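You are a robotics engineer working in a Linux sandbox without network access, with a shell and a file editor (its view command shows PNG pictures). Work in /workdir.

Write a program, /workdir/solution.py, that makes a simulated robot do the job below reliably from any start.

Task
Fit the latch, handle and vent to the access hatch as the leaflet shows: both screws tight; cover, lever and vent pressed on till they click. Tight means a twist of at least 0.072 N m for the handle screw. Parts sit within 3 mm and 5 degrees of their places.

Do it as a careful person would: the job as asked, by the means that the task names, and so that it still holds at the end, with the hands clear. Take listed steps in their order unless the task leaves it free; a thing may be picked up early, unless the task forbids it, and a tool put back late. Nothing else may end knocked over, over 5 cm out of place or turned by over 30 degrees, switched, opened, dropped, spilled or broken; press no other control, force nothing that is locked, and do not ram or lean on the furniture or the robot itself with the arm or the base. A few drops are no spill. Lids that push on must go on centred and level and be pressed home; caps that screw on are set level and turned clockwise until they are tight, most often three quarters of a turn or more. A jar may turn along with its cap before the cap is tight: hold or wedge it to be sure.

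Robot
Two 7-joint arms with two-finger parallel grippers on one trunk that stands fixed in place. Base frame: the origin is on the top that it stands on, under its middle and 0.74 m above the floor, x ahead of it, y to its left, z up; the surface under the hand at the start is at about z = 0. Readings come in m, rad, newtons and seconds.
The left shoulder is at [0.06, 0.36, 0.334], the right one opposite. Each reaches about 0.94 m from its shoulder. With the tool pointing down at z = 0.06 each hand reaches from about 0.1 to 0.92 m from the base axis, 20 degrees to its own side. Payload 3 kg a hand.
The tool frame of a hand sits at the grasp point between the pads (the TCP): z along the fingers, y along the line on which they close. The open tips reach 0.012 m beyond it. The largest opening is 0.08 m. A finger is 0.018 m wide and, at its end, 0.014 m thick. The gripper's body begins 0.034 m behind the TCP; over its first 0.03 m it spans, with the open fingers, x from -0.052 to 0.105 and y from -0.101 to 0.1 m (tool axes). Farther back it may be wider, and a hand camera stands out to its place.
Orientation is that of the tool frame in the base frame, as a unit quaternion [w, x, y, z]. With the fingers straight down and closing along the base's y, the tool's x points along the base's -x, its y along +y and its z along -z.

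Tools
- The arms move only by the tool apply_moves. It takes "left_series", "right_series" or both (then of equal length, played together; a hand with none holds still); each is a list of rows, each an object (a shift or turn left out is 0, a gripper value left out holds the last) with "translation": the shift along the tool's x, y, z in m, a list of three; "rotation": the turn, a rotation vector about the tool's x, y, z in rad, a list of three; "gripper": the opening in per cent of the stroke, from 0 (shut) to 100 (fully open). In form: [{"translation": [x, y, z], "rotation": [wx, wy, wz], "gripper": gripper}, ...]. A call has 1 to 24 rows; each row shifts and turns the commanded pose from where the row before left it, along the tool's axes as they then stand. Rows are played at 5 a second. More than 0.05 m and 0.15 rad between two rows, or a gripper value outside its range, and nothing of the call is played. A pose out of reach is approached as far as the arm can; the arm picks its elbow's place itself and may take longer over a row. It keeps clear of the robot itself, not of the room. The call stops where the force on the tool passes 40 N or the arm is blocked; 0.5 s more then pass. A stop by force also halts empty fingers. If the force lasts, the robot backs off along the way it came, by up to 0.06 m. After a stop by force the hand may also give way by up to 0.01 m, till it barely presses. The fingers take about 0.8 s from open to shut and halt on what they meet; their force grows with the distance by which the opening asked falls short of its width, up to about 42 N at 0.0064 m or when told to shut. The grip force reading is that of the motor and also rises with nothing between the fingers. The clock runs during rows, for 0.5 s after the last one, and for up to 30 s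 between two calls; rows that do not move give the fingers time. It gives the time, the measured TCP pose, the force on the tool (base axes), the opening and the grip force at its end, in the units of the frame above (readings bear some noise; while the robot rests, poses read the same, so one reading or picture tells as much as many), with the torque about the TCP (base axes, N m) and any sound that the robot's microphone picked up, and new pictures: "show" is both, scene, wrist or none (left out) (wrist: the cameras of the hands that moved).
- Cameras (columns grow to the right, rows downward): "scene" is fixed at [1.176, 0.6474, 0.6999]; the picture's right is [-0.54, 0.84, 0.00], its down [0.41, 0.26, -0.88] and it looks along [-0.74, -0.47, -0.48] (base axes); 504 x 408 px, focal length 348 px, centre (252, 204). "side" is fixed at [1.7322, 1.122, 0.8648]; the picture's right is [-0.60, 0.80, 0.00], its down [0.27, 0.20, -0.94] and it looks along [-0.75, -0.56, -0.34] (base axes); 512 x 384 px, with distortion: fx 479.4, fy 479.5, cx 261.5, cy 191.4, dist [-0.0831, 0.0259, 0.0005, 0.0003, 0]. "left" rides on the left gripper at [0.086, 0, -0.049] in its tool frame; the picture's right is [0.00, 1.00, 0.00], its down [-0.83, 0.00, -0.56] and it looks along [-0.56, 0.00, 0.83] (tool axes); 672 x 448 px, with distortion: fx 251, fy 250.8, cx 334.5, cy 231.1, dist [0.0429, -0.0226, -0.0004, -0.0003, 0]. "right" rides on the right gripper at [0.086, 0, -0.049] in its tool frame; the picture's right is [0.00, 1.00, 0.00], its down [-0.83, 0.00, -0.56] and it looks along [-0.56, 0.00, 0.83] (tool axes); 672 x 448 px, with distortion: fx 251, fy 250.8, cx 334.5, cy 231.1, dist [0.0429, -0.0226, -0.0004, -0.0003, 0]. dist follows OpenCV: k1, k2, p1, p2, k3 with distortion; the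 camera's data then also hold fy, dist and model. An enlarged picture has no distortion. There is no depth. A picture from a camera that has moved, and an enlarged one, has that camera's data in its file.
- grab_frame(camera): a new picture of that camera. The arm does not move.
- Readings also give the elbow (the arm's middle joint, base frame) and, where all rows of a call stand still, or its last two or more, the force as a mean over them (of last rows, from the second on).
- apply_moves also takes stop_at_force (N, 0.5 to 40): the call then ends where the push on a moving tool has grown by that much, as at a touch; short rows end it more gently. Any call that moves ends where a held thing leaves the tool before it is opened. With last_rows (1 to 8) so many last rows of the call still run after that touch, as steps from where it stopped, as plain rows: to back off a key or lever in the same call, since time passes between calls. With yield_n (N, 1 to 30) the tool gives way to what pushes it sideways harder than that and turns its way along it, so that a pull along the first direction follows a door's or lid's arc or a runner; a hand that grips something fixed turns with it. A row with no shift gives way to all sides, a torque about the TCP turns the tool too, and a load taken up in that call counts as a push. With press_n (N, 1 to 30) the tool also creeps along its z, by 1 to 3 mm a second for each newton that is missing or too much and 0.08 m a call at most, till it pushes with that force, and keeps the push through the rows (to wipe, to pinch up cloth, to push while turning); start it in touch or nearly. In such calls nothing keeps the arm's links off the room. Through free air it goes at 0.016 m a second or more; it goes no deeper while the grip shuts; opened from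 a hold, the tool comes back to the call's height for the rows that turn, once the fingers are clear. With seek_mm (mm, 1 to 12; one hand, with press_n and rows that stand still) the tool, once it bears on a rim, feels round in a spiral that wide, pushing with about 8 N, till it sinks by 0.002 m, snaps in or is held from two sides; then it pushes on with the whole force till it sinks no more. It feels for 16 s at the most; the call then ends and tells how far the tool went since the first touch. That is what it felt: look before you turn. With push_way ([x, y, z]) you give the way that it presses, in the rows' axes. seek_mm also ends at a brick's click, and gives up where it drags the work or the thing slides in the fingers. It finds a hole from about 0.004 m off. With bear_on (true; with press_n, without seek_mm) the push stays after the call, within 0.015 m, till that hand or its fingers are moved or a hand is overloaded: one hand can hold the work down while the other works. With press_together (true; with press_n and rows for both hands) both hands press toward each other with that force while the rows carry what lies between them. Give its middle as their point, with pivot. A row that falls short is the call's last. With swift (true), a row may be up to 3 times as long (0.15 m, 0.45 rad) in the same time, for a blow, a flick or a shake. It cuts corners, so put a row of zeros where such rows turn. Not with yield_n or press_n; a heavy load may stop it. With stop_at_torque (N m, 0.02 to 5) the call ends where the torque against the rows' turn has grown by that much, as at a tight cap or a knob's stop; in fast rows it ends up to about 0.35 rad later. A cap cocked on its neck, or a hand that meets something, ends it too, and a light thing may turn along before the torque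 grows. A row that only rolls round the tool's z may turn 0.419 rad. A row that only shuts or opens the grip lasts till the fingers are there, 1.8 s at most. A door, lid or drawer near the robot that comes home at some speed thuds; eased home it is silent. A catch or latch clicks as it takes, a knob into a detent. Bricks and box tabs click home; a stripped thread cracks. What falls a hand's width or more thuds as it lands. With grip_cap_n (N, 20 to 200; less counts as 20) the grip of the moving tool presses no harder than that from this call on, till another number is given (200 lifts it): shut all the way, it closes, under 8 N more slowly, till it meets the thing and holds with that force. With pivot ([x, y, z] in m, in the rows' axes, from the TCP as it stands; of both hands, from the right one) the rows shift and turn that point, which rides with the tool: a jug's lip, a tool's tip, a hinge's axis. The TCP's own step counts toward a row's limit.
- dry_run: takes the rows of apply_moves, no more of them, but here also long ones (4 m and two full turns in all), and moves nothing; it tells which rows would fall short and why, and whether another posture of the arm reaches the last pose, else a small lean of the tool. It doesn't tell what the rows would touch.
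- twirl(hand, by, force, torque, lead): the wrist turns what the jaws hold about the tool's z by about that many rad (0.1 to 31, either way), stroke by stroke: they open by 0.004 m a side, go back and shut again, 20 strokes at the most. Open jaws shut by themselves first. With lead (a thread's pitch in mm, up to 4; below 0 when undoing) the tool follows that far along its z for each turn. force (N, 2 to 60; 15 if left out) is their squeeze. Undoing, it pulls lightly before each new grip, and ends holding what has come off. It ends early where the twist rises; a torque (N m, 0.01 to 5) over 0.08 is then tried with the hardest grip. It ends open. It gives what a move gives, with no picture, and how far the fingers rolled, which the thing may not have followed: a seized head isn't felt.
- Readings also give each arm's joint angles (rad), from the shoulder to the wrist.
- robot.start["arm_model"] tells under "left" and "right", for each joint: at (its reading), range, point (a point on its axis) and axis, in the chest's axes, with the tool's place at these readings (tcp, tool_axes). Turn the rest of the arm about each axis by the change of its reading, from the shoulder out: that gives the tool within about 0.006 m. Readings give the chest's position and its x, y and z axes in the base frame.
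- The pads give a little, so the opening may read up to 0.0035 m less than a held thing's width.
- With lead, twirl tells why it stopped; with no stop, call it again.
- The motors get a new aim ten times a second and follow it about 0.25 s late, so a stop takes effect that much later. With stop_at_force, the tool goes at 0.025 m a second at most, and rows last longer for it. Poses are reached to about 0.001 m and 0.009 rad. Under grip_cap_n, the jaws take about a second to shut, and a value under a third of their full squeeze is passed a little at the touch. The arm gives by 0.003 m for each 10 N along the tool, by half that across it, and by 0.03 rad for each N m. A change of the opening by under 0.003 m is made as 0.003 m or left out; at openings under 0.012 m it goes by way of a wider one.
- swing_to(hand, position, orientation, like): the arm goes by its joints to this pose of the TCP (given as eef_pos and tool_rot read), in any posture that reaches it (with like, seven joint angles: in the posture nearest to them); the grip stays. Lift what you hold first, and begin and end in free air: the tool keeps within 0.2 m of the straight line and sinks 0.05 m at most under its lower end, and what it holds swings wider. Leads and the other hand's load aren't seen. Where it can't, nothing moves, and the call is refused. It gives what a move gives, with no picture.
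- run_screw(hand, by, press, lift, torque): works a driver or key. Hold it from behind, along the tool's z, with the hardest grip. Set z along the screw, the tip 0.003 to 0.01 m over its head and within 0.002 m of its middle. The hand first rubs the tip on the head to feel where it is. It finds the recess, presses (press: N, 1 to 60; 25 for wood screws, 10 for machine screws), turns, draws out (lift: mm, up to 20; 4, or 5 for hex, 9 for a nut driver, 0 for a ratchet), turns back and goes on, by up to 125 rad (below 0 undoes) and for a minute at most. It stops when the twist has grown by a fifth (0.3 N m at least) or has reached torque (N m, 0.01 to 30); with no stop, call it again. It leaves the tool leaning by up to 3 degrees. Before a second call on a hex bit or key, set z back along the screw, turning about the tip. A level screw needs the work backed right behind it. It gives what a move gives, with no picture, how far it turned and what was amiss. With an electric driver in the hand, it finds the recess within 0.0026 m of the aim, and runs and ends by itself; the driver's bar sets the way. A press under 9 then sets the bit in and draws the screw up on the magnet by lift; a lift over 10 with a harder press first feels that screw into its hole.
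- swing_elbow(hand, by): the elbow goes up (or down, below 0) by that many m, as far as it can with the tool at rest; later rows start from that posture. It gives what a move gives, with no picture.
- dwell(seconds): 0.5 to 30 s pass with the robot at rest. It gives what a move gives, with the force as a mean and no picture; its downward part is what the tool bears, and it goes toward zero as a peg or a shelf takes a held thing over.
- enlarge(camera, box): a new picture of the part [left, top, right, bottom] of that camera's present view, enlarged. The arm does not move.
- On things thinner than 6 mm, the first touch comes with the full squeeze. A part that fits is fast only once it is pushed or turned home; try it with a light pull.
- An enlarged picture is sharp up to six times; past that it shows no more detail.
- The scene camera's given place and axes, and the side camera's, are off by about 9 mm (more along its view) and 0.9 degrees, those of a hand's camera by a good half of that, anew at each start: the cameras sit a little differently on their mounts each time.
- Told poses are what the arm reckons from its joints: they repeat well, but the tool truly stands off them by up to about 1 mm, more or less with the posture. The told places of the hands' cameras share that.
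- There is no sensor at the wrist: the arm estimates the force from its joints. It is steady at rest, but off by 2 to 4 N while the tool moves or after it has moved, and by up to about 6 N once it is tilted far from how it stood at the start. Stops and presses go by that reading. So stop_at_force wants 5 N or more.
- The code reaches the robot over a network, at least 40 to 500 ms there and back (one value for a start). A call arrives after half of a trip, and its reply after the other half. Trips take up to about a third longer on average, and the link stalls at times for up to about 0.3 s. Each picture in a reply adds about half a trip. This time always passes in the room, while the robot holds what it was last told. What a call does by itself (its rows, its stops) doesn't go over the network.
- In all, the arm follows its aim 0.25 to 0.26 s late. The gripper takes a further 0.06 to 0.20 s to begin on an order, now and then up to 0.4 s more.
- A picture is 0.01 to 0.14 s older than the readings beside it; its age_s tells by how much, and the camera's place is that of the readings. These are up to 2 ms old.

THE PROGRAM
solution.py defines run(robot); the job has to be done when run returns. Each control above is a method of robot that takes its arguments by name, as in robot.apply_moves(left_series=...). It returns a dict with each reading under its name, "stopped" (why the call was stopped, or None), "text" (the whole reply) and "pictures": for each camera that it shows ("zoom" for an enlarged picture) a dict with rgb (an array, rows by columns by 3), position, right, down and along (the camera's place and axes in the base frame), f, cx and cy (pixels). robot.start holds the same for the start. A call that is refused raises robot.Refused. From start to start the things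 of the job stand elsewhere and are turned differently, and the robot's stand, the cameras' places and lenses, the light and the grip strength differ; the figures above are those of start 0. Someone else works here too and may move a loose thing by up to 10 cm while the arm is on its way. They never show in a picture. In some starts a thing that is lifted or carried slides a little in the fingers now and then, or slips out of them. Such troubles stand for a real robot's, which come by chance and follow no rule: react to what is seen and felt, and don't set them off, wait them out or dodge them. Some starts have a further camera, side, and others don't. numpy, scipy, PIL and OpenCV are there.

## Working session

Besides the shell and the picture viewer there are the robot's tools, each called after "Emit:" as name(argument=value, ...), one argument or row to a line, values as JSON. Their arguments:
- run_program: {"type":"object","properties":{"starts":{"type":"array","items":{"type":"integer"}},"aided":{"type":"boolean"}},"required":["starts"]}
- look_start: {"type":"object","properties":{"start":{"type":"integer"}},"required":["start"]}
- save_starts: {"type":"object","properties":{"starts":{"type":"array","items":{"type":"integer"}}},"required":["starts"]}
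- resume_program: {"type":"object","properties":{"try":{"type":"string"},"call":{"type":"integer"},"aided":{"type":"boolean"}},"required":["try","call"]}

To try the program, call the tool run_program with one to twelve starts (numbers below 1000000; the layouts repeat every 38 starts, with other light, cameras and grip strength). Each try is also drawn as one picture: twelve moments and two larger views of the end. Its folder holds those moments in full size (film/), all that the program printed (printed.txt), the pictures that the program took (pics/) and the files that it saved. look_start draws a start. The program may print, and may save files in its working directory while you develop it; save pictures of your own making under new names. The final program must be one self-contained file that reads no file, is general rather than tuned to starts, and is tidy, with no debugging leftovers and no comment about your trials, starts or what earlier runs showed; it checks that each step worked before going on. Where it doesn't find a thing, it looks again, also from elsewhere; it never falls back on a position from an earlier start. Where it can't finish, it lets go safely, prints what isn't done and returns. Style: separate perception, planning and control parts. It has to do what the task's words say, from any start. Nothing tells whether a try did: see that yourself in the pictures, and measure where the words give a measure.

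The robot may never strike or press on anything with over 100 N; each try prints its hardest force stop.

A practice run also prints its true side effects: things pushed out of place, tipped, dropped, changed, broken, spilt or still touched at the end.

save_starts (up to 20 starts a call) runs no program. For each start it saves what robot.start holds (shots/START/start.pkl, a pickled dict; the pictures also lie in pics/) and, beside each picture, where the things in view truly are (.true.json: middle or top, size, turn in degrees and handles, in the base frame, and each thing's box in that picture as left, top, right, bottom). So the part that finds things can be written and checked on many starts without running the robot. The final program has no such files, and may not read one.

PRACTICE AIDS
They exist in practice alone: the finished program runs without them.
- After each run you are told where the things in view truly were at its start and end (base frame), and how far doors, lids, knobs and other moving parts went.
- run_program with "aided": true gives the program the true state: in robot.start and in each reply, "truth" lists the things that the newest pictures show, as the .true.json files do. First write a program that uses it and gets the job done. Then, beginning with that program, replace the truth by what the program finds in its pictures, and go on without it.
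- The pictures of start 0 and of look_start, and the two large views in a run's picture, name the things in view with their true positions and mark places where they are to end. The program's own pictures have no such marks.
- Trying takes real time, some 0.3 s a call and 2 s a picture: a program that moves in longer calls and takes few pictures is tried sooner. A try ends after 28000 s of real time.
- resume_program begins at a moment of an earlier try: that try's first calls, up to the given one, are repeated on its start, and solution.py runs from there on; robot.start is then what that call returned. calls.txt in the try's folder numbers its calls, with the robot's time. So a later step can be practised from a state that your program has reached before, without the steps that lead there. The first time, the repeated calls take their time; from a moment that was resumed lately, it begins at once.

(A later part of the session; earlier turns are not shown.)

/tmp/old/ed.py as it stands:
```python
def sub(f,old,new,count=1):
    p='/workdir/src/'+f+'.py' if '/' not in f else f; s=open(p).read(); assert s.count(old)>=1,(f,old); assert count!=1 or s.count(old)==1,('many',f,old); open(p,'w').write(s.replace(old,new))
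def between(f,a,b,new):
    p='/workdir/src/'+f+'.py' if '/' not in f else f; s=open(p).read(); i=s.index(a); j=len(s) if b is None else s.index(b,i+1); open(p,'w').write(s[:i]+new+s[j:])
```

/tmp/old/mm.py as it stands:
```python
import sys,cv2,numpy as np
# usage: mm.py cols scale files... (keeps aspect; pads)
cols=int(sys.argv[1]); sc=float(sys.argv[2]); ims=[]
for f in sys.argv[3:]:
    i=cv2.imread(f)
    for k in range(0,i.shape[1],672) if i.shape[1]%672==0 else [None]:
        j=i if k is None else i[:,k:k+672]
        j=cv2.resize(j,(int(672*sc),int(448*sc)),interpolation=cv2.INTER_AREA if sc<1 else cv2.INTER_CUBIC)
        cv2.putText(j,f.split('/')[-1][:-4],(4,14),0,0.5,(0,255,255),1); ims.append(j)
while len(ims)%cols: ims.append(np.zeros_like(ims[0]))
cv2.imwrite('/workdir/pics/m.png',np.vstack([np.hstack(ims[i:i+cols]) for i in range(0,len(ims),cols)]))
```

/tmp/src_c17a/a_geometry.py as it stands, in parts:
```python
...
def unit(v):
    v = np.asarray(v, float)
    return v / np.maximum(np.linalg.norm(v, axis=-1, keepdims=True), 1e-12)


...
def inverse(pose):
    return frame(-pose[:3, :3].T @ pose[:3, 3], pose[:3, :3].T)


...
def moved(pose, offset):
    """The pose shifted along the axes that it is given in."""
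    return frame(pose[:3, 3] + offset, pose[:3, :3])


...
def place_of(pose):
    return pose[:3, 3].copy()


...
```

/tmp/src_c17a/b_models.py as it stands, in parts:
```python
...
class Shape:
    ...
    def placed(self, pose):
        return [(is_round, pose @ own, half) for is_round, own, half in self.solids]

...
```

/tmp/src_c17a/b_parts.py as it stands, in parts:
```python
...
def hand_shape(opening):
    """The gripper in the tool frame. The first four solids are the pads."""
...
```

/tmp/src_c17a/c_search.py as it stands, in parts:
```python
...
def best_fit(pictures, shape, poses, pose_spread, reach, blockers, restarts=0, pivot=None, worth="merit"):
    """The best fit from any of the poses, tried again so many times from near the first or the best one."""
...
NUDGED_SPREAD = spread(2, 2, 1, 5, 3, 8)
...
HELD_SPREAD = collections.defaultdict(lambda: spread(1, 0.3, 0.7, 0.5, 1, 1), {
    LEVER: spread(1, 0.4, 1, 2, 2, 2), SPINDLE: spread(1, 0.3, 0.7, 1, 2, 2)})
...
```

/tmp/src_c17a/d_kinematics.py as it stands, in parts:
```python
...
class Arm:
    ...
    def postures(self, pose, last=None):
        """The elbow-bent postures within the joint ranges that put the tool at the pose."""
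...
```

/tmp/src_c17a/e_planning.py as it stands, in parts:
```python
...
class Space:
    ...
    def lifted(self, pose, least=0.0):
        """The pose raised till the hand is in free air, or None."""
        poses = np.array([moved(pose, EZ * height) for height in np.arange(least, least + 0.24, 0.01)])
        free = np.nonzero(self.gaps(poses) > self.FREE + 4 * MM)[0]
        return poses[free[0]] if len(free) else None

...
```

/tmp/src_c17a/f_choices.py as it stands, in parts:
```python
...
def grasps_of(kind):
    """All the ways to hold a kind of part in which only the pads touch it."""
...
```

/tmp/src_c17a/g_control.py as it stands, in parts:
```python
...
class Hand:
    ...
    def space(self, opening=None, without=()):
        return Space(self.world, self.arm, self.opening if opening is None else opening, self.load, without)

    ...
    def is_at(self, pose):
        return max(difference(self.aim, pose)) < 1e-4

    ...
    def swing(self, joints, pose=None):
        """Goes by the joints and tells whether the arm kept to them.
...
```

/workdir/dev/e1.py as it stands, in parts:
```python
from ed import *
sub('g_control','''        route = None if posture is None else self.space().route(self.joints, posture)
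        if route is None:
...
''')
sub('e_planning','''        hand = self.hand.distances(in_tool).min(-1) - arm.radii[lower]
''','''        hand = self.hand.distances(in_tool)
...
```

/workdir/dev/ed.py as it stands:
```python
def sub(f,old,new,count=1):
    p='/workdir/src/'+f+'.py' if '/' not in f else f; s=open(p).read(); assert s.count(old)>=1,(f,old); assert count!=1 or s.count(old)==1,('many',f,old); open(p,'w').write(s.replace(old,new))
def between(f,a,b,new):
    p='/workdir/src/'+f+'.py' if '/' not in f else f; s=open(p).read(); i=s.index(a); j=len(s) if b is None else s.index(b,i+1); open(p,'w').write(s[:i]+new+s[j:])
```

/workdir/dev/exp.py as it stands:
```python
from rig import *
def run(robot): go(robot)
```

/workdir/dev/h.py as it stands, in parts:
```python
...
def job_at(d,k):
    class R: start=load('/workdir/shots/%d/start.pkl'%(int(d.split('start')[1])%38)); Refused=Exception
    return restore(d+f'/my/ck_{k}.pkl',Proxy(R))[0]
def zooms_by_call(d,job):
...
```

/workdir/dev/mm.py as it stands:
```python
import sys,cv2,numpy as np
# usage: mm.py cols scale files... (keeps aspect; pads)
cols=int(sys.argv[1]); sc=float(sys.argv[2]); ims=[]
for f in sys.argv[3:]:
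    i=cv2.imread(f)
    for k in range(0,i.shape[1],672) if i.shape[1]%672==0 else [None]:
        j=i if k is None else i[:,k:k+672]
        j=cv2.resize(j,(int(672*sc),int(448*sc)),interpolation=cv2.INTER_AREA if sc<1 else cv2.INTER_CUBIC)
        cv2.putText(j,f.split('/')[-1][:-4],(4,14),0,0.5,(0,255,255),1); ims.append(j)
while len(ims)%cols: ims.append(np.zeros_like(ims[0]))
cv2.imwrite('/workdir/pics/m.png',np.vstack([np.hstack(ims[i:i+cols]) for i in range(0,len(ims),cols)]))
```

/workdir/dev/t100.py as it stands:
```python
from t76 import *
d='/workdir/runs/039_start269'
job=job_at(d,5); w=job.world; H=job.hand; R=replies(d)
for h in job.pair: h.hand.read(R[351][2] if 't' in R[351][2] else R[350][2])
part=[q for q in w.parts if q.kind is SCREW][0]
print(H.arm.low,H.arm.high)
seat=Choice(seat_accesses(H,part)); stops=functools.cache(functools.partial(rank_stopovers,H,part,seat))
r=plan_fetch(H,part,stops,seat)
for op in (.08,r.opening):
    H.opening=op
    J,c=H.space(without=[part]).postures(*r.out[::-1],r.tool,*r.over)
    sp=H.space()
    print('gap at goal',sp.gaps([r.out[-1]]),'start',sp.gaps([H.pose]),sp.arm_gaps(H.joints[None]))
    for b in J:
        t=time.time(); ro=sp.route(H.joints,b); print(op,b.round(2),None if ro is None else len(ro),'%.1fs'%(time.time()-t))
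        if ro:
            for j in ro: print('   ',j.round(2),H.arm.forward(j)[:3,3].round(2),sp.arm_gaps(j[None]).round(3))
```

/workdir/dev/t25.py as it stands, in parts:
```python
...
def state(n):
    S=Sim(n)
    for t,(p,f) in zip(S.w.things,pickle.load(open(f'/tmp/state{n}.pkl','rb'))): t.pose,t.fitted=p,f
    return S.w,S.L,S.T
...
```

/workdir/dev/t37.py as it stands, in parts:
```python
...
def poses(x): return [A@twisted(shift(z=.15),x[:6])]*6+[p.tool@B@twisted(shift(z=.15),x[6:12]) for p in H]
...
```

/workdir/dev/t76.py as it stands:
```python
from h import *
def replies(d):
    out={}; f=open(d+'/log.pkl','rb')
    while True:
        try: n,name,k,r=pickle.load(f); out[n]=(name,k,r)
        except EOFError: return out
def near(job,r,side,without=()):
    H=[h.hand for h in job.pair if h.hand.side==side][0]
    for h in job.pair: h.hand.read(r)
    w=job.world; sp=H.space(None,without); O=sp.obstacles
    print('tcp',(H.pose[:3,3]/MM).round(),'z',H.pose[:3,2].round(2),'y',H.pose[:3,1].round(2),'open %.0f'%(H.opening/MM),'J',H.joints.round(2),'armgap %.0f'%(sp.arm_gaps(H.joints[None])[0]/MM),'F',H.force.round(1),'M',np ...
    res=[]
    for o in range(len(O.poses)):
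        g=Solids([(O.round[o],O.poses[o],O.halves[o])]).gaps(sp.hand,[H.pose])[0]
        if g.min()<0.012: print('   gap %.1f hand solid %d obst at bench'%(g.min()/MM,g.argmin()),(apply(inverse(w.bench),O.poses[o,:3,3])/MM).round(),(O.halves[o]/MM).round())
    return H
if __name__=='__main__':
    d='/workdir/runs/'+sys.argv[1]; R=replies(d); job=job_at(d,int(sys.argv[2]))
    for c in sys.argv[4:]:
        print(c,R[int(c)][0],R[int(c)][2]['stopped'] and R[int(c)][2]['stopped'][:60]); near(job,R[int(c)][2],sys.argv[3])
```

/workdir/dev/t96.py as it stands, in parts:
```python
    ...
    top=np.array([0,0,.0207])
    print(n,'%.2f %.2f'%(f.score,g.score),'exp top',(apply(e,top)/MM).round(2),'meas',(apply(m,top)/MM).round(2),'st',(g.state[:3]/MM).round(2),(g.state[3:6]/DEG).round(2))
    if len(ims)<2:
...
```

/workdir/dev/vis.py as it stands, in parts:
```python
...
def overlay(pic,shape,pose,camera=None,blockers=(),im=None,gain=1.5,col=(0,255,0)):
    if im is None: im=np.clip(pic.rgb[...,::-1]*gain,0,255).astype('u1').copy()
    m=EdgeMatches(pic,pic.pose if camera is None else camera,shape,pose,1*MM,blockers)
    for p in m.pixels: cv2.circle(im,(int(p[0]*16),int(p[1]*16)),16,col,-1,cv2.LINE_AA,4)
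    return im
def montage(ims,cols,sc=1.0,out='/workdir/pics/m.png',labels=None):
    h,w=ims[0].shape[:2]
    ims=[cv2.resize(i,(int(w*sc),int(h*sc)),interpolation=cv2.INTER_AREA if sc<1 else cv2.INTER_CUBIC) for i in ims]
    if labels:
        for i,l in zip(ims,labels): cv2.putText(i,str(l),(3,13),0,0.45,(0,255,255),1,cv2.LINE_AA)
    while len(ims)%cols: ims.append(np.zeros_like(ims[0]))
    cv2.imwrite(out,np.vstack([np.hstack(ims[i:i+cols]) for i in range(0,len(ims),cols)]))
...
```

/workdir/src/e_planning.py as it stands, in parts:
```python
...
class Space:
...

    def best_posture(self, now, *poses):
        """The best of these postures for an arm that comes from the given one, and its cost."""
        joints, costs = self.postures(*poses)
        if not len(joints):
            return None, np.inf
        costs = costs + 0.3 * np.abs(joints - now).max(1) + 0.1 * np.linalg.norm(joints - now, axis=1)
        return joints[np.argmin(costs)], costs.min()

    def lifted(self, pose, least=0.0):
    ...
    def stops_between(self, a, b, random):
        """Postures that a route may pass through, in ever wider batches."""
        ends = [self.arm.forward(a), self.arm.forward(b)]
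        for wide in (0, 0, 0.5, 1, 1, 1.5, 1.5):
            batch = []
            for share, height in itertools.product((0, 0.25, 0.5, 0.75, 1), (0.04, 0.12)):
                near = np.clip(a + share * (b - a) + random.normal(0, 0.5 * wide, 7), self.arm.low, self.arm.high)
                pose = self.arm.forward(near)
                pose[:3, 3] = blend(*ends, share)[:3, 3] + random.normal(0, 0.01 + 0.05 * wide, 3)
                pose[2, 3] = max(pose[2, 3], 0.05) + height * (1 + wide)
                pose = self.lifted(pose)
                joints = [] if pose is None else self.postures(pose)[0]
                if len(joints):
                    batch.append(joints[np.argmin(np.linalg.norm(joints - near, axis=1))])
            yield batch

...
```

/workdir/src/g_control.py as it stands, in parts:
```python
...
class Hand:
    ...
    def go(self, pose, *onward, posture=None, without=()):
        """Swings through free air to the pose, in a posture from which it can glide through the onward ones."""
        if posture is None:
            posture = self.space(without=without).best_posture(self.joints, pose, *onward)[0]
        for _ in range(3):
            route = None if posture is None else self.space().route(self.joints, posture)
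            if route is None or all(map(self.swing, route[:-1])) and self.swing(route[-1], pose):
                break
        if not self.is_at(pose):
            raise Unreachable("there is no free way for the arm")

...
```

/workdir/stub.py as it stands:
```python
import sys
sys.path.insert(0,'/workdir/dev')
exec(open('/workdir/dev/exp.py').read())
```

```bash
cd /workdir/dev; export OMP_NUM_THREADS=1; python3 - <<'E'
from ed import *
sub('e_planning','''    def best_posture(self, now, *poses):
        """The best of these postures for an arm that comes from the given one, and its cost."""
        joints, costs = self.postures(*poses)
        if not len(joints):
            return None, np.inf
        costs = costs + 0.3 * np.abs(joints - now).max(1) + 0.1 * np.linalg.norm(joints - now, axis=1)
        return joints[np.argmin(costs)], costs.min()
''','''    def ranked_postures(self, now, *poses):
        """Unlike ones of these postures with their costs, the best first for an arm that comes from the given one."""
        joints, costs = self.postures(*poses)
        costs = costs + 0.3 * np.abs(joints - now).max(1) + 0.1 * np.linalg.norm(joints - now, axis=1)
        while np.any(costs < np.inf):
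            best = joints[np.argmin(costs)]
            yield best, costs.min()
            costs[np.abs(joints - best).max(1) < 0.8] = np.inf

    def best_posture(self, now, *poses):
        return next(self.ranked_postures(now, *poses), (None, np.inf))
''')
sub('e_planning','''        for wide in (0, 0, 0.5, 1, 1, 1.5, 1.5):
''','''        for wide, radius in ((0, 0), (0, 0), (0.5, 0), (1, 0), (0.3, 0.3), (1, 0), (0.5, 0.35), (1.5, 0), (1, 0.4), (1.5, 0)):
''')
sub('e_planning','''                pose = self.lifted(pose)
                joints = []''','''                outward = (place_of(pose) - self.arm.shoulder) * (1, 1, 0)
                pose = self.lifted(moved(pose, unit(outward) * max(radius - np.linalg.norm(outward), 0)))
                joints = []''')
sub('e_planning','''"""Postures that a route may pass through, in ever wider batches."""''','''"""Postures that a route may pass through, in ever wider batches, some of them well away from the arm's foot."""''')
sub('g_control','''        if posture is None:
            posture = self.space(without=without).best_posture(self.joints, pose, *onward)[0]
        for _ in range(3):
            route = None if posture is None else self.space().route(self.joints, posture)
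            if route is None or all(map(self.swing, route[:-1])) and self.swing(route[-1], pose):
                break
        if not self.is_at(pose):
''','''        ranked = self.space(without=without).ranked_postures(self.joints, pose, *onward)
        goals = [posture] if posture is not None else [joints for joints, _ in itertools.islice(ranked, 3)]
        for _ in range(3):
            route = next(filter(None, (self.space().route(self.joints, goal) for goal in goals)), None)
            if route is None or all(map(self.swing, route[:-1])) and self.swing(route[-1], pose):
                break
        if not self.is_at(pose):
''')
E
python3 t100.py; cat stub.py; grep -n "ck=" exp*.py | head -3
```

```text
[-2.8623 -1.7279 -2.8623  0.1047 -2.8623 -0.576  -3.6477] [2.8623 1.7279 2.8623 3.0369 2.8623 3.1241 2.0769]
gap at goal [0.0252] start [0.019] [0.0295]
0.08 [-1.68 -0.39  2.15  2.75 -2.8  -0.55 -0.74] 4 0.6s
    [-1.31  0.05  2.19  2.94  1.72 -0.52 -1.28] [0.35 0.28 0.15] [0.011]
    [-0.88 -0.11  1.08  2.72  0.31  1.21 -0.44] [0.3  0.28 0.14] [0.093]
    [-2.66  0.36  2.5   2.75 -2.59 -0.45 -0.62] [0.35 0.29 0.23] [0.068]
    [-1.68 -0.39  2.15  2.75 -2.8  -0.55 -0.74] [0.2  0.3  0.09] [0.026]
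0.08 [ 1.46  0.39 -0.99  2.75 -2.8  -0.55 -0.74] 4 1.2s
    [ 0.26 -0.09  0.7   2.91  2.56 -0.36 -2.6 ] [0.24 0.27 0.12] [0.023]
    [-0.22 -0.21  0.24  2.94  0.69  0.3  -1.88] [0.41 0.38 0.14] [0.067]
    [ 0.25 -0.48 -0.48  2.75 -2.51 -0.55  0.4 ] [0.35 0.29 0.28] [0.067]
    [ 1.46  0.39 -0.99  2.75 -2.8  -0.55 -0.74] [0.2  0.3  0.09] [0.026]
gap at goal [0.0252] start [0.0191] [0.0295]
0.017 [-1.68 -0.39  2.15  2.75 -2.8  -0.55 -0.74] 4 0.6s
    [-1.31  0.05  2.19  2.94  1.72 -0.52 -1.28] [0.35 0.28 0.15] [0.011]
    [-0.88 -0.11  1.08  2.72  0.31  1.21 -0.44] [0.3  0.28 0.14] [0.093]
    [-2.66  0.36  2.5   2.75 -2.59 -0.45 -0.62] [0.35 0.29 0.23] [0.068]
    [-1.68 -0.39  2.15  2.75 -2.8  -0.55 -0.74] [0.2  0.3  0.09] [0.026]
0.017 [ 1.46  0.39 -0.99  2.75 -2.8  -0.55 -0.74] 4 1.3s
    [ 0.26 -0.09  0.7   2.91  2.56 -0.36 -2.6 ] [0.24 0.27 0.12] [0.023]
    [-0.22 -0.21  0.24  2.94  0.69  0.3  -1.88] [0.41 0.38 0.14] [0.067]
    [ 0.25 -0.48 -0.48  2.75 -2.51 -0.55  0.4 ] [0.35 0.29 0.28] [0.067]
    [ 1.46  0.39 -0.99  2.75 -2.8  -0.55 -0.74] [0.2  0.3  0.09] [0.026]
exp_a.py:4:    seat=lambda back=0: h.pose@shift(-.062,.0377+back,.0235)cat: stub.py: No such file or directory
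```

```bash
cd /workdir; sed -n '/STEP 4/,/STEP 5/p' runs/039_start286/log.txt | awk 'NR<34 || /Trouble|TAKE|LETGO|SLID|PARK/' | cut -c1-150; echo ...; sed -n '/STEP 4/,/STEP 5/p' runs/039_start286/log.txt | tail -22 | cut -c1-150
```

```text
STEP 4 fit the rose plate real 477
  #226 t368 64 confirm plate s0.93 sh1.00 d [0.2 0.2 0.2][0.0 0.1 -0.2]
  #226 t368 TAKE rose plate lean 30 open 80 nudged tcp [6.7 0.0 16.6]
  #229 t371 65 glance plate s0.92 sh1.00 d [0.3 -0.1 0.6][-0.0 0.0 -0.1]
  #233 t382 66 measure_load plate s0.65 sh0.71 d [-0.5 4.9 -1.1][-17.5 3.9 -28.3]
  #233 t382 67 measure_load plate s0.56 sh0.73 d [-1.3 0.1 -1.8][0.1 -1.6 -1.6]
  #233 t382 68 measure_load plate s0.72 sh0.92 d [-7.5 0.4 1.1][2.0 0.8 2.6]
  #233 t382 gap 51.2
  #235 t385 69 measure_load plate s0.80 sh0.71 d [1.1 -0.1 -0.8][-0.1 0.2 0.5]
  #235 t385 70 measure_load plate s0.58 sh1.00 d [6.4 -0.1 6.5][0.4 3.1 0.1]
  #236 t385 71 refit_hatch hatch s0.90 sh0.42 d [0.2 0.7 -0.0][0.0 -0.0 0.0]
  #238 t386 72 measure_load plate s0.79 sh0.76 d [-2.3 0.2 1.5][0.4 0.3 0.4]
  #238 t386 73 measure_load plate s0.58 sh0.75 d [-0.7 0.1 -1.1][-0.4 -3.6 0.8]
  #239 t386 74 refit_hatch hatch s0.91 sh0.68 d [0.0 -0.2 -0.0][0.0 -0.0 -0.0]
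  #241 t389 REPLY row 5 (left hand): touch as was asked; the commanded pose no  z 105.2 F [-1.8 2.6 -1.2]
  #243 t391 REPLY row 4 (left hand): touch as was asked; the commanded pose no  z 105.2 F [-2.7 3.3 0.0]
  #245 t392 75 measure_load plate s0.82 sh0.76 d [-0.0 -0.1 0.1][0.3 0.0 0.2]
  #245 t392 76 measure_load plate s0.57 sh1.00 d [6.5 -0.0 6.1][0.1 4.0 -0.3]
  #246 t392 77 refit_hatch hatch s0.89 sh0.70 d [-0.0 0.2 -0.0][0.0 -0.0 -0.0]
  #248 t394 REPLY row 4 (left hand): touch as was asked; the commanded pose no  z 105.2 F [-2.8 2.7 -0.9]
  #250 t396 REPLY row 4 (left hand): touch as was asked; the commanded pose no  z 105.1 F [-2.7 2.0 -2.0]
  #252 t397 78 measure_load plate s0.82 sh0.75 d [-1.3 0.1 1.0][0.3 0.3 0.4]
  #252 t397 79 measure_load plate s0.58 sh1.00 d [6.4 0.0 5.9][0.1 3.8 -0.5]
  #253 t397 80 refit_hatch hatch s0.91 sh0.70 d [0.1 -0.1 0.0][-0.0 -0.0 -0.0]
  #255 t400 REPLY row 5 (left hand): touch as was asked; the commanded pose no  z 105.1 F [-1.2 2.7 -1.7]
  #257 t402 REPLY row 4 (left hand): touch as was asked; the commanded pose no  z 105.1 F [-0.9 2.6 -1.8]
  #259 t403 81 measure_load plate s0.82 sh0.75 d [0.1 -0.0 0.0][0.2 0.1 0.3]
  #259 t403 82 measure_load plate s0.59 sh1.00 d [6.3 0.3 5.9][-0.1 3.8 -0.3]
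  #260 t403 83 refit_hatch hatch s0.92 sh0.70 d [-0.0 0.2 -0.0][-0.0 -0.0 0.0]
  #262 t406 REPLY row 4 (left hand): touch as was asked; the commanded pose no  z 105.2 F [-2.4 1.9 -1.4]
  #264 t408 REPLY row 4 (left hand): touch as was asked; the commanded pose no  z 105.0 F [-1.9 2.5 -1.8]
  #266 t409 84 measure_load plate s0.85 sh0.71 d [-0.5 -0.1 0.0][0.1 -0.6 0.2]
  #266 t409 85 measure_load plate s0.59 sh1.00 d [6.4 -0.4 7.0][0.6 4.0 0.0]
  #274 t415 SLID the rose plate has slid in the fingers
Trouble while trying to fit the rose plate: the rose plate does not go into its seat.
  #397 t520 SLID the rose plate has slid in the fingers
  #401 t523 SLID the rose plate has slid in the fingers
Trouble while trying to fit the rose plate: the rose plate does not go into its seat.
  #484 t606 LETGO rose plate lean 39 F [-2.6 2.0 -2.7] at [-40.1 -41.8 55.6][0.1 0.1 149.8]
  #496 t621 TAKE rose plate lean 7 open 60  tcp [1.5 0.0 16.5]
  #512 t639 LETGO rose plate lean 8 F [-3.0 2.6 0.5] at [-61.9 38.4 52.6][-0.4 0.0 179.9]
...
Trouble while trying to fit the rose plate: the rose plate does not go into its seat.
  #480 t597 184 locate_hatch hatch s0.87 sh0.89 d [-0.2 -0.4 0.0][0.0 0.0 -0.0]
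  #484 t606 LETGO rose plate lean 39 F [-2.6 2.0 -2.7] at [-40.1 -41.8 55.6][0.1 0.1 149.8]
  #492 t616 185 confirm plate s0.14 sh1.00 d [0.5 0.3 -0.0][0.0 0.1 -3.4]
  #492 t616 186 confirm plate s0.15 sh1.00 d [-0.9 -2.5 1.1][6.5 -8.7 -4.2]
  #496 t621 187 confirm plate s0.88 sh1.00 d [0.3 0.1 -0.1][0.1 0.1 0.1]
  #496 t621 TAKE rose plate lean 7 open 60  tcp [1.5 0.0 16.5]
  #498 t623 188 glance plate s0.92 sh1.00 d [-0.0 0.3 -0.3][0.0 -0.0 0.0]
  #503 t630 189 measure_load plate s0.85 sh0.89 d [-0.5 0.1 0.5][0.1 0.0 0.1]
  #503 t630 190 measure_load plate s0.85 sh0.89 d [0.3 0.0 -2.9][0.0 -0.0 0.0]
  #503 t630 gap 51.5
  #506 t633 191 measure_load plate s0.88 sh0.89 d [0.0 -0.0 -0.0][-0.1 -0.0 0.0]
  #506 t633 192 measure_load plate s0.88 sh0.89 d [0.4 0.0 -2.9][-0.0 -0.0 -0.0]
  #507 t633 193 refit_hatch hatch s0.93 sh0.28 d [0.3 0.1 0.0][0.0 -0.0 0.1]
  #509 t634 194 measure_load plate s0.88 sh0.89 d [-0.0 0.0 0.0][-0.0 -0.0 -0.0]
  #509 t634 195 measure_load plate s0.88 sh0.89 d [0.4 0.0 -2.9][-0.0 -0.0 -0.0]
  #510 t634 196 refit_hatch hatch s0.90 sh0.24 d [0.1 -0.2 0.0][-0.0 -0.0 0.0]
  #512 t639 LETGO rose plate lean 8 F [-3.0 2.6 0.5] at [-61.9 38.4 52.6][-0.4 0.0 179.9]
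  #519 t647 197 refit_hatch hatch s0.91 sh0.32 d [-0.4 -0.2 0.0][0.0 -0.0 -0.0]
  #519 t647 198 inspect plate s0.88 sh0.81 d [0.7 -0.5 0.1][0.1 -0.1 0.1]
 ck 5 call 519
STEP 5 fit the first screw real 918
```

```bash
cd /workdir; sed -n '/STEP 4/,/STEP 5/p' runs/039_start279/log.txt | cut -c1-150 | head -50
```

```text
STEP 4 fit the rose plate real 285
  #135 t211 38 confirm plate s0.92 sh1.00 d [0.7 0.2 0.2][-0.1 0.0 0.1]
  #135 t211 TAKE rose plate lean 0 open 60  tcp [0.0 0.0 16.7]
  #137 t215 39 glance plate s0.95 sh1.00 d [-0.0 0.0 0.5][0.0 -0.0 -0.0]
  #141 t225 REPLY row 11 (left hand): the held thing left the tool; the comman  z 95.2 F [-1.2 0.2 -0.2]
Trouble while trying to fit the rose plate: the plate slipped out of the fingers.
  #146 t233 40 locate_hatch hatch s0.89 sh1.00 d [-0.2 0.5 0.0][0.0 0.0 0.1]
  #150 t239 41 confirm plate s0.90 sh1.00 d [-1.0 0.8 0.1][-0.1 0.0 6.5]
  #150 t239 TAKE rose plate lean 0 open 60  tcp [0.0 0.0 16.7]
  #152 t241 42 glance plate s0.95 sh1.00 d [0.2 -0.0 0.5][0.0 -0.0 -0.1]
  #157 t251 43 measure_load plate s0.91 sh0.90 d [-0.8 -0.1 -0.6][-0.1 -0.1 0.1]
  #157 t251 44 measure_load plate s0.91 sh0.90 d [-0.0 -0.0 -3.0][-0.0 -0.0 -0.0]
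  #157 t251 gap 51.3
  #158 t254 REPLY stopped (left hand): the held thing left the tool; the comma  z 131.2 F [-1.0 0.6 -0.2]
Trouble while trying to fit the rose plate: the plate slipped out of the fingers.
  #163 t262 45 locate_hatch hatch s0.83 sh0.84 d [0.1 -0.3 0.0][0.0 0.0 0.0]
  #188 t297 46 review plate s0.43 sh0.71 d [-0.9 -1.4 -0.3][0.1 0.2 0.1]
  #188 t297 47 review screw s0.65 sh1.00 d [0.0 0.3 0.0][-0.1 0.2 -1.8]
  #188 t297 48 review screw s0.64 sh1.00 d [0.1 0.1 0.0][0.0 0.0 1.6]
  #188 t297 49 review cover s0.67 sh1.00 d [0.2 0.4 0.1][0.1 0.0 -0.0]
  #188 t297 50 review lever s0.71 sh1.00 d [-0.1 0.4 -0.0][-0.1 0.0 -0.1]
  #188 t297 51 review vent s0.90 sh1.00 d [0.1 0.3 0.1][-0.0 0.1 0.5]
  #193 t304 52 refit_hatch hatch s0.58 sh0.29 d [-0.0 -0.2 0.0][0.0 0.0 -0.1]
  #193 t304 53 inspect plate s0.49 sh0.67 d [-0.8 -0.5 -5.0][0.9 -0.2 0.3]
  #193 t304 54 inspect plate s0.48 sh0.67 d [-0.6 -0.7 -5.2][1.0 -0.4 0.1]
  #197 t311 55 confirm plate s0.02 sh1.00 d [0.3 -0.3 -0.0][-0.0 0.0 0.8]
  #197 t311 56 confirm plate s0.02 sh1.00 d [2.0 -4.5 0.1][8.5 -3.2 -0.9]
  #207 t326 57 confirm plate s0.89 sh1.00 d [0.1 -0.3 -0.2][0.3 0.3 0.0]
  #207 t326 TAKE rose plate lean 0 open 60  tcp [0.0 0.0 16.7]
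  #210 t331 58 glance plate s0.90 sh0.86 d [0.0 0.3 -0.3][-0.0 0.0 0.1]
  #215 t338 59 measure_load plate s0.93 sh0.91 d [0.3 -0.1 1.5][-0.1 2.3 -0.1]
  #215 t338 60 measure_load plate s0.92 sh0.91 d [-0.1 -0.0 -3.0][-0.1 0.1 0.0]
  #215 t338 gap 51.3
  #218 t341 61 measure_load plate s0.89 sh0.91 d [-0.0 0.0 -0.0][-0.1 0.1 -0.0]
  #218 t341 62 measure_load plate s0.89 sh0.91 d [-0.1 -0.0 -3.0][-0.0 -0.0 -0.0]
  #219 t341 63 refit_hatch hatch s0.95 sh0.27 d [0.3 0.1 -0.0][0.0 0.0 0.0]
  #221 t342 64 measure_load plate s0.92 sh0.91 d [0.1 0.0 -0.1][-0.0 0.1 -0.0]
  #221 t342 65 measure_load plate s0.92 sh0.91 d [-0.1 0.0 -3.0][-0.0 -0.0 0.0]
  #222 t342 66 refit_hatch hatch s0.95 sh0.23 d [0.0 0.1 -0.0][0.0 0.0 -0.0]
  #224 t347 LETGO rose plate lean 2 F [-0.9 0.1 0.3] at [-62.2 38.1 52.8][-0.2 -0.2 -0.0]
  #231 t355 67 refit_hatch hatch s0.79 sh0.30 d [-0.3 -0.2 -0.0][0.0 -0.0 0.0]
  #231 t355 68 inspect plate s0.92 sh0.78 d [-0.2 0.3 -0.9][0.5 0.7 -0.3]
 ck 5 call 231
STEP 5 fit the first screw real 464
```

```bash
cd /workdir/runs/039_start286/my; python3 /workdir/dev/mm.py 2 1 066_* 068_* 081_* 083_*
```

```text
(no output)
```

View /workdir/pics/m.png

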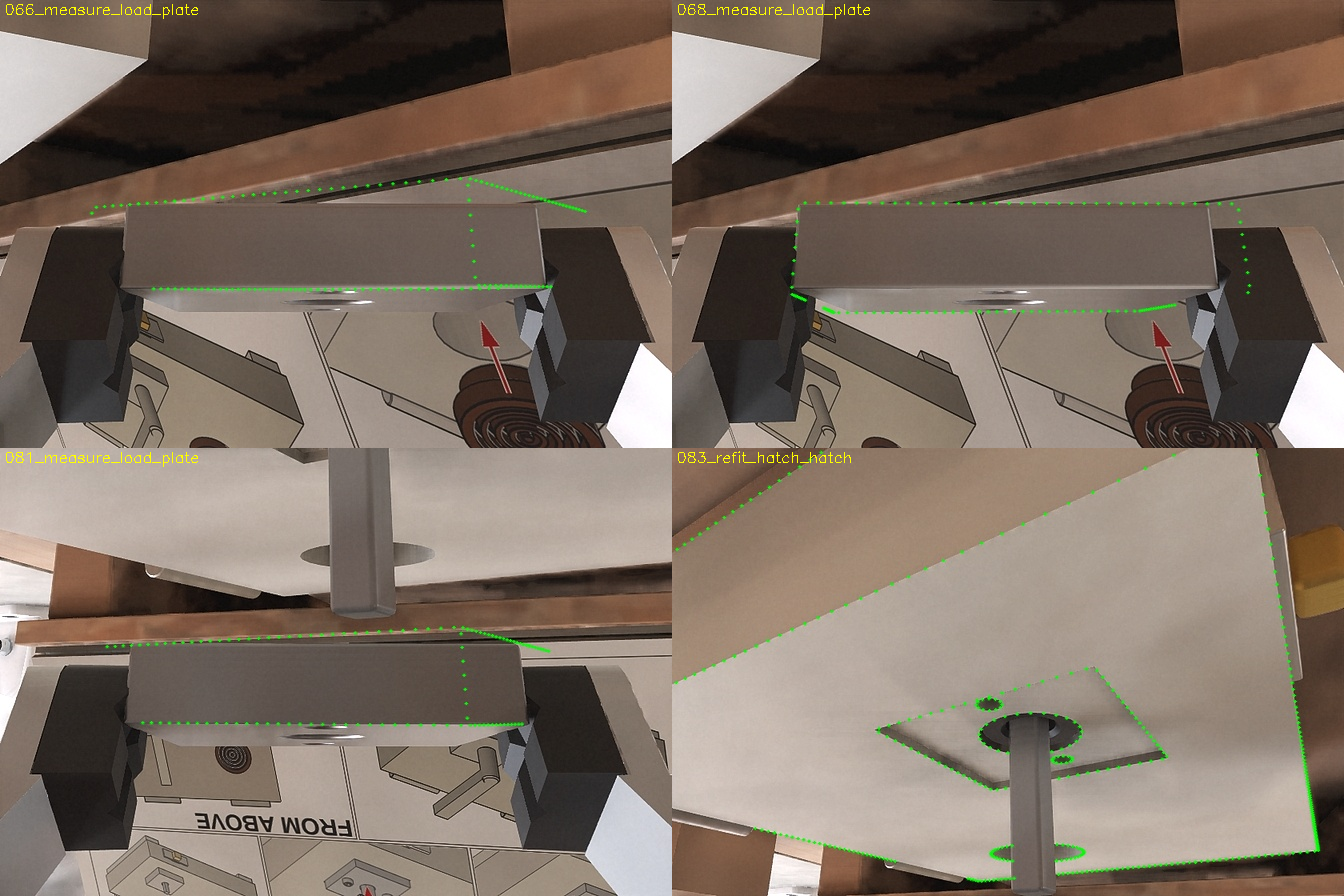

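```bash
cd /workdir/dev; export OMP_NUM_THREADS=1; sed -n '/^def best_fit/,/^def /p' ../src/c_search.py; cat > t101.py <<'E'
from t76 import *
from vis import *
d='/workdir/runs/039_start286'
job=job_at(d,4); w=job.world; H=job.hand; R=replies(d); Z=zooms_by_call(d,job)
part=[q for q in w.parts if q.kind is PLATE][0]
p=Z[233]; T=p.told@inverse(Hand.TOLD_MOUNT); p.in_the_way=hand_shape(.0512).placed(T)[:9]
G=grasps_of(PLATE); ims=[]
for i in np.nonzero(np.linalg.norm(G.poses[:,:3,3]-np.array([6.7,0,16.6])*MM,axis=1)<.1*MM)[0].tolist()+np.nonzero(np.linalg.norm(G.poses[:,:3,3]-np.array([0,6.7,16.6])*MM,axis=1)<.1*MM)[0].tolist():
    held=inverse(G.poses[i])
    for sp,nm in ((HELD_SPREAD[PLATE],'held'),(NUDGED_SPREAD,'nudged')):
        f=best_fit([p],PLATE.shape,[T@held],sp,2.5*MM,(),4,T)
        print(i,nm,'%.2f %.2f'%(f.score,f.share),(f.state[:3]/MM).round(1),(f.state[3:6]/DEG).round(1))
        if f.score>.45 and len(ims)<4: ims.append(overlay(p,PLATE.shape,f.pose))
montage(ims,2)
E
python3 t101.py
```

```text
def best_fit(pictures, shape, poses, pose_spread, reach, blockers, restarts=0, pivot=None, worth="merit"):
    """The best fit from any of the poses, tried again so many times from near the first or the best one."""
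    def fit_from(pose, reach, start=0):
        points = apply(pose, shape.corners())
        showing = [picture for picture in pictures if picture.shows(picture.project(points)[0]).mean() > 0.25]
        return Fit(showing or pictures, shape, pose, pose_spread, reach, blockers, pivot, start=start)

    worth, random = operator.attrgetter(worth), np.random.default_rng(1)
    best = max((fit_from(pose, reach) for pose in poses), key=worth)
    for attempt in range(restarts):
        aside = random.normal(0, 0.6 * pose_spread) * (attempt > 1)
        if attempt % 2:
            best = max(best, fit_from(poses[0], reach / 2, aside), key=worth)
        else:
            best = max(best, fit_from(best.first_pose, reach / (1 + attempt % 4), best.state[:6] + aside), key=worth)
    return best


def fit_held_screw(picture, poses, closing, blockers):
34 held 0.39 0.86 [0.1 0.1 1.1] [ 0.   0.2 -0.2]
34 nudged 0.41 0.76 [-0.6  0.7  0.5] [ 3.3 -2.  -3.7]
370 held 0.60 0.92 [-0.1  0.2  0.3] [ 0.2  1.4 -0.2]
370 nudged 0.60 0.92 [ 0.7  0.4 -0. ] [0.4 1.2 0.3]
818 held 0.46 0.94 [0.2 0.2 0. ] [ 0.1  1.5 -0. ]
818 nudged 0.47 0.94 [-0.4  0.4 -0.2] [-1.2  2.4 -3.5]
1154 held 0.33 0.71 [-0.6  0.3  0.2] [-0.1 -1.  -0.7]
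1154 nudged 0.38 0.72 [-1.5  0.1  0. ] [ 2.5 -1.8 -3.1]
```

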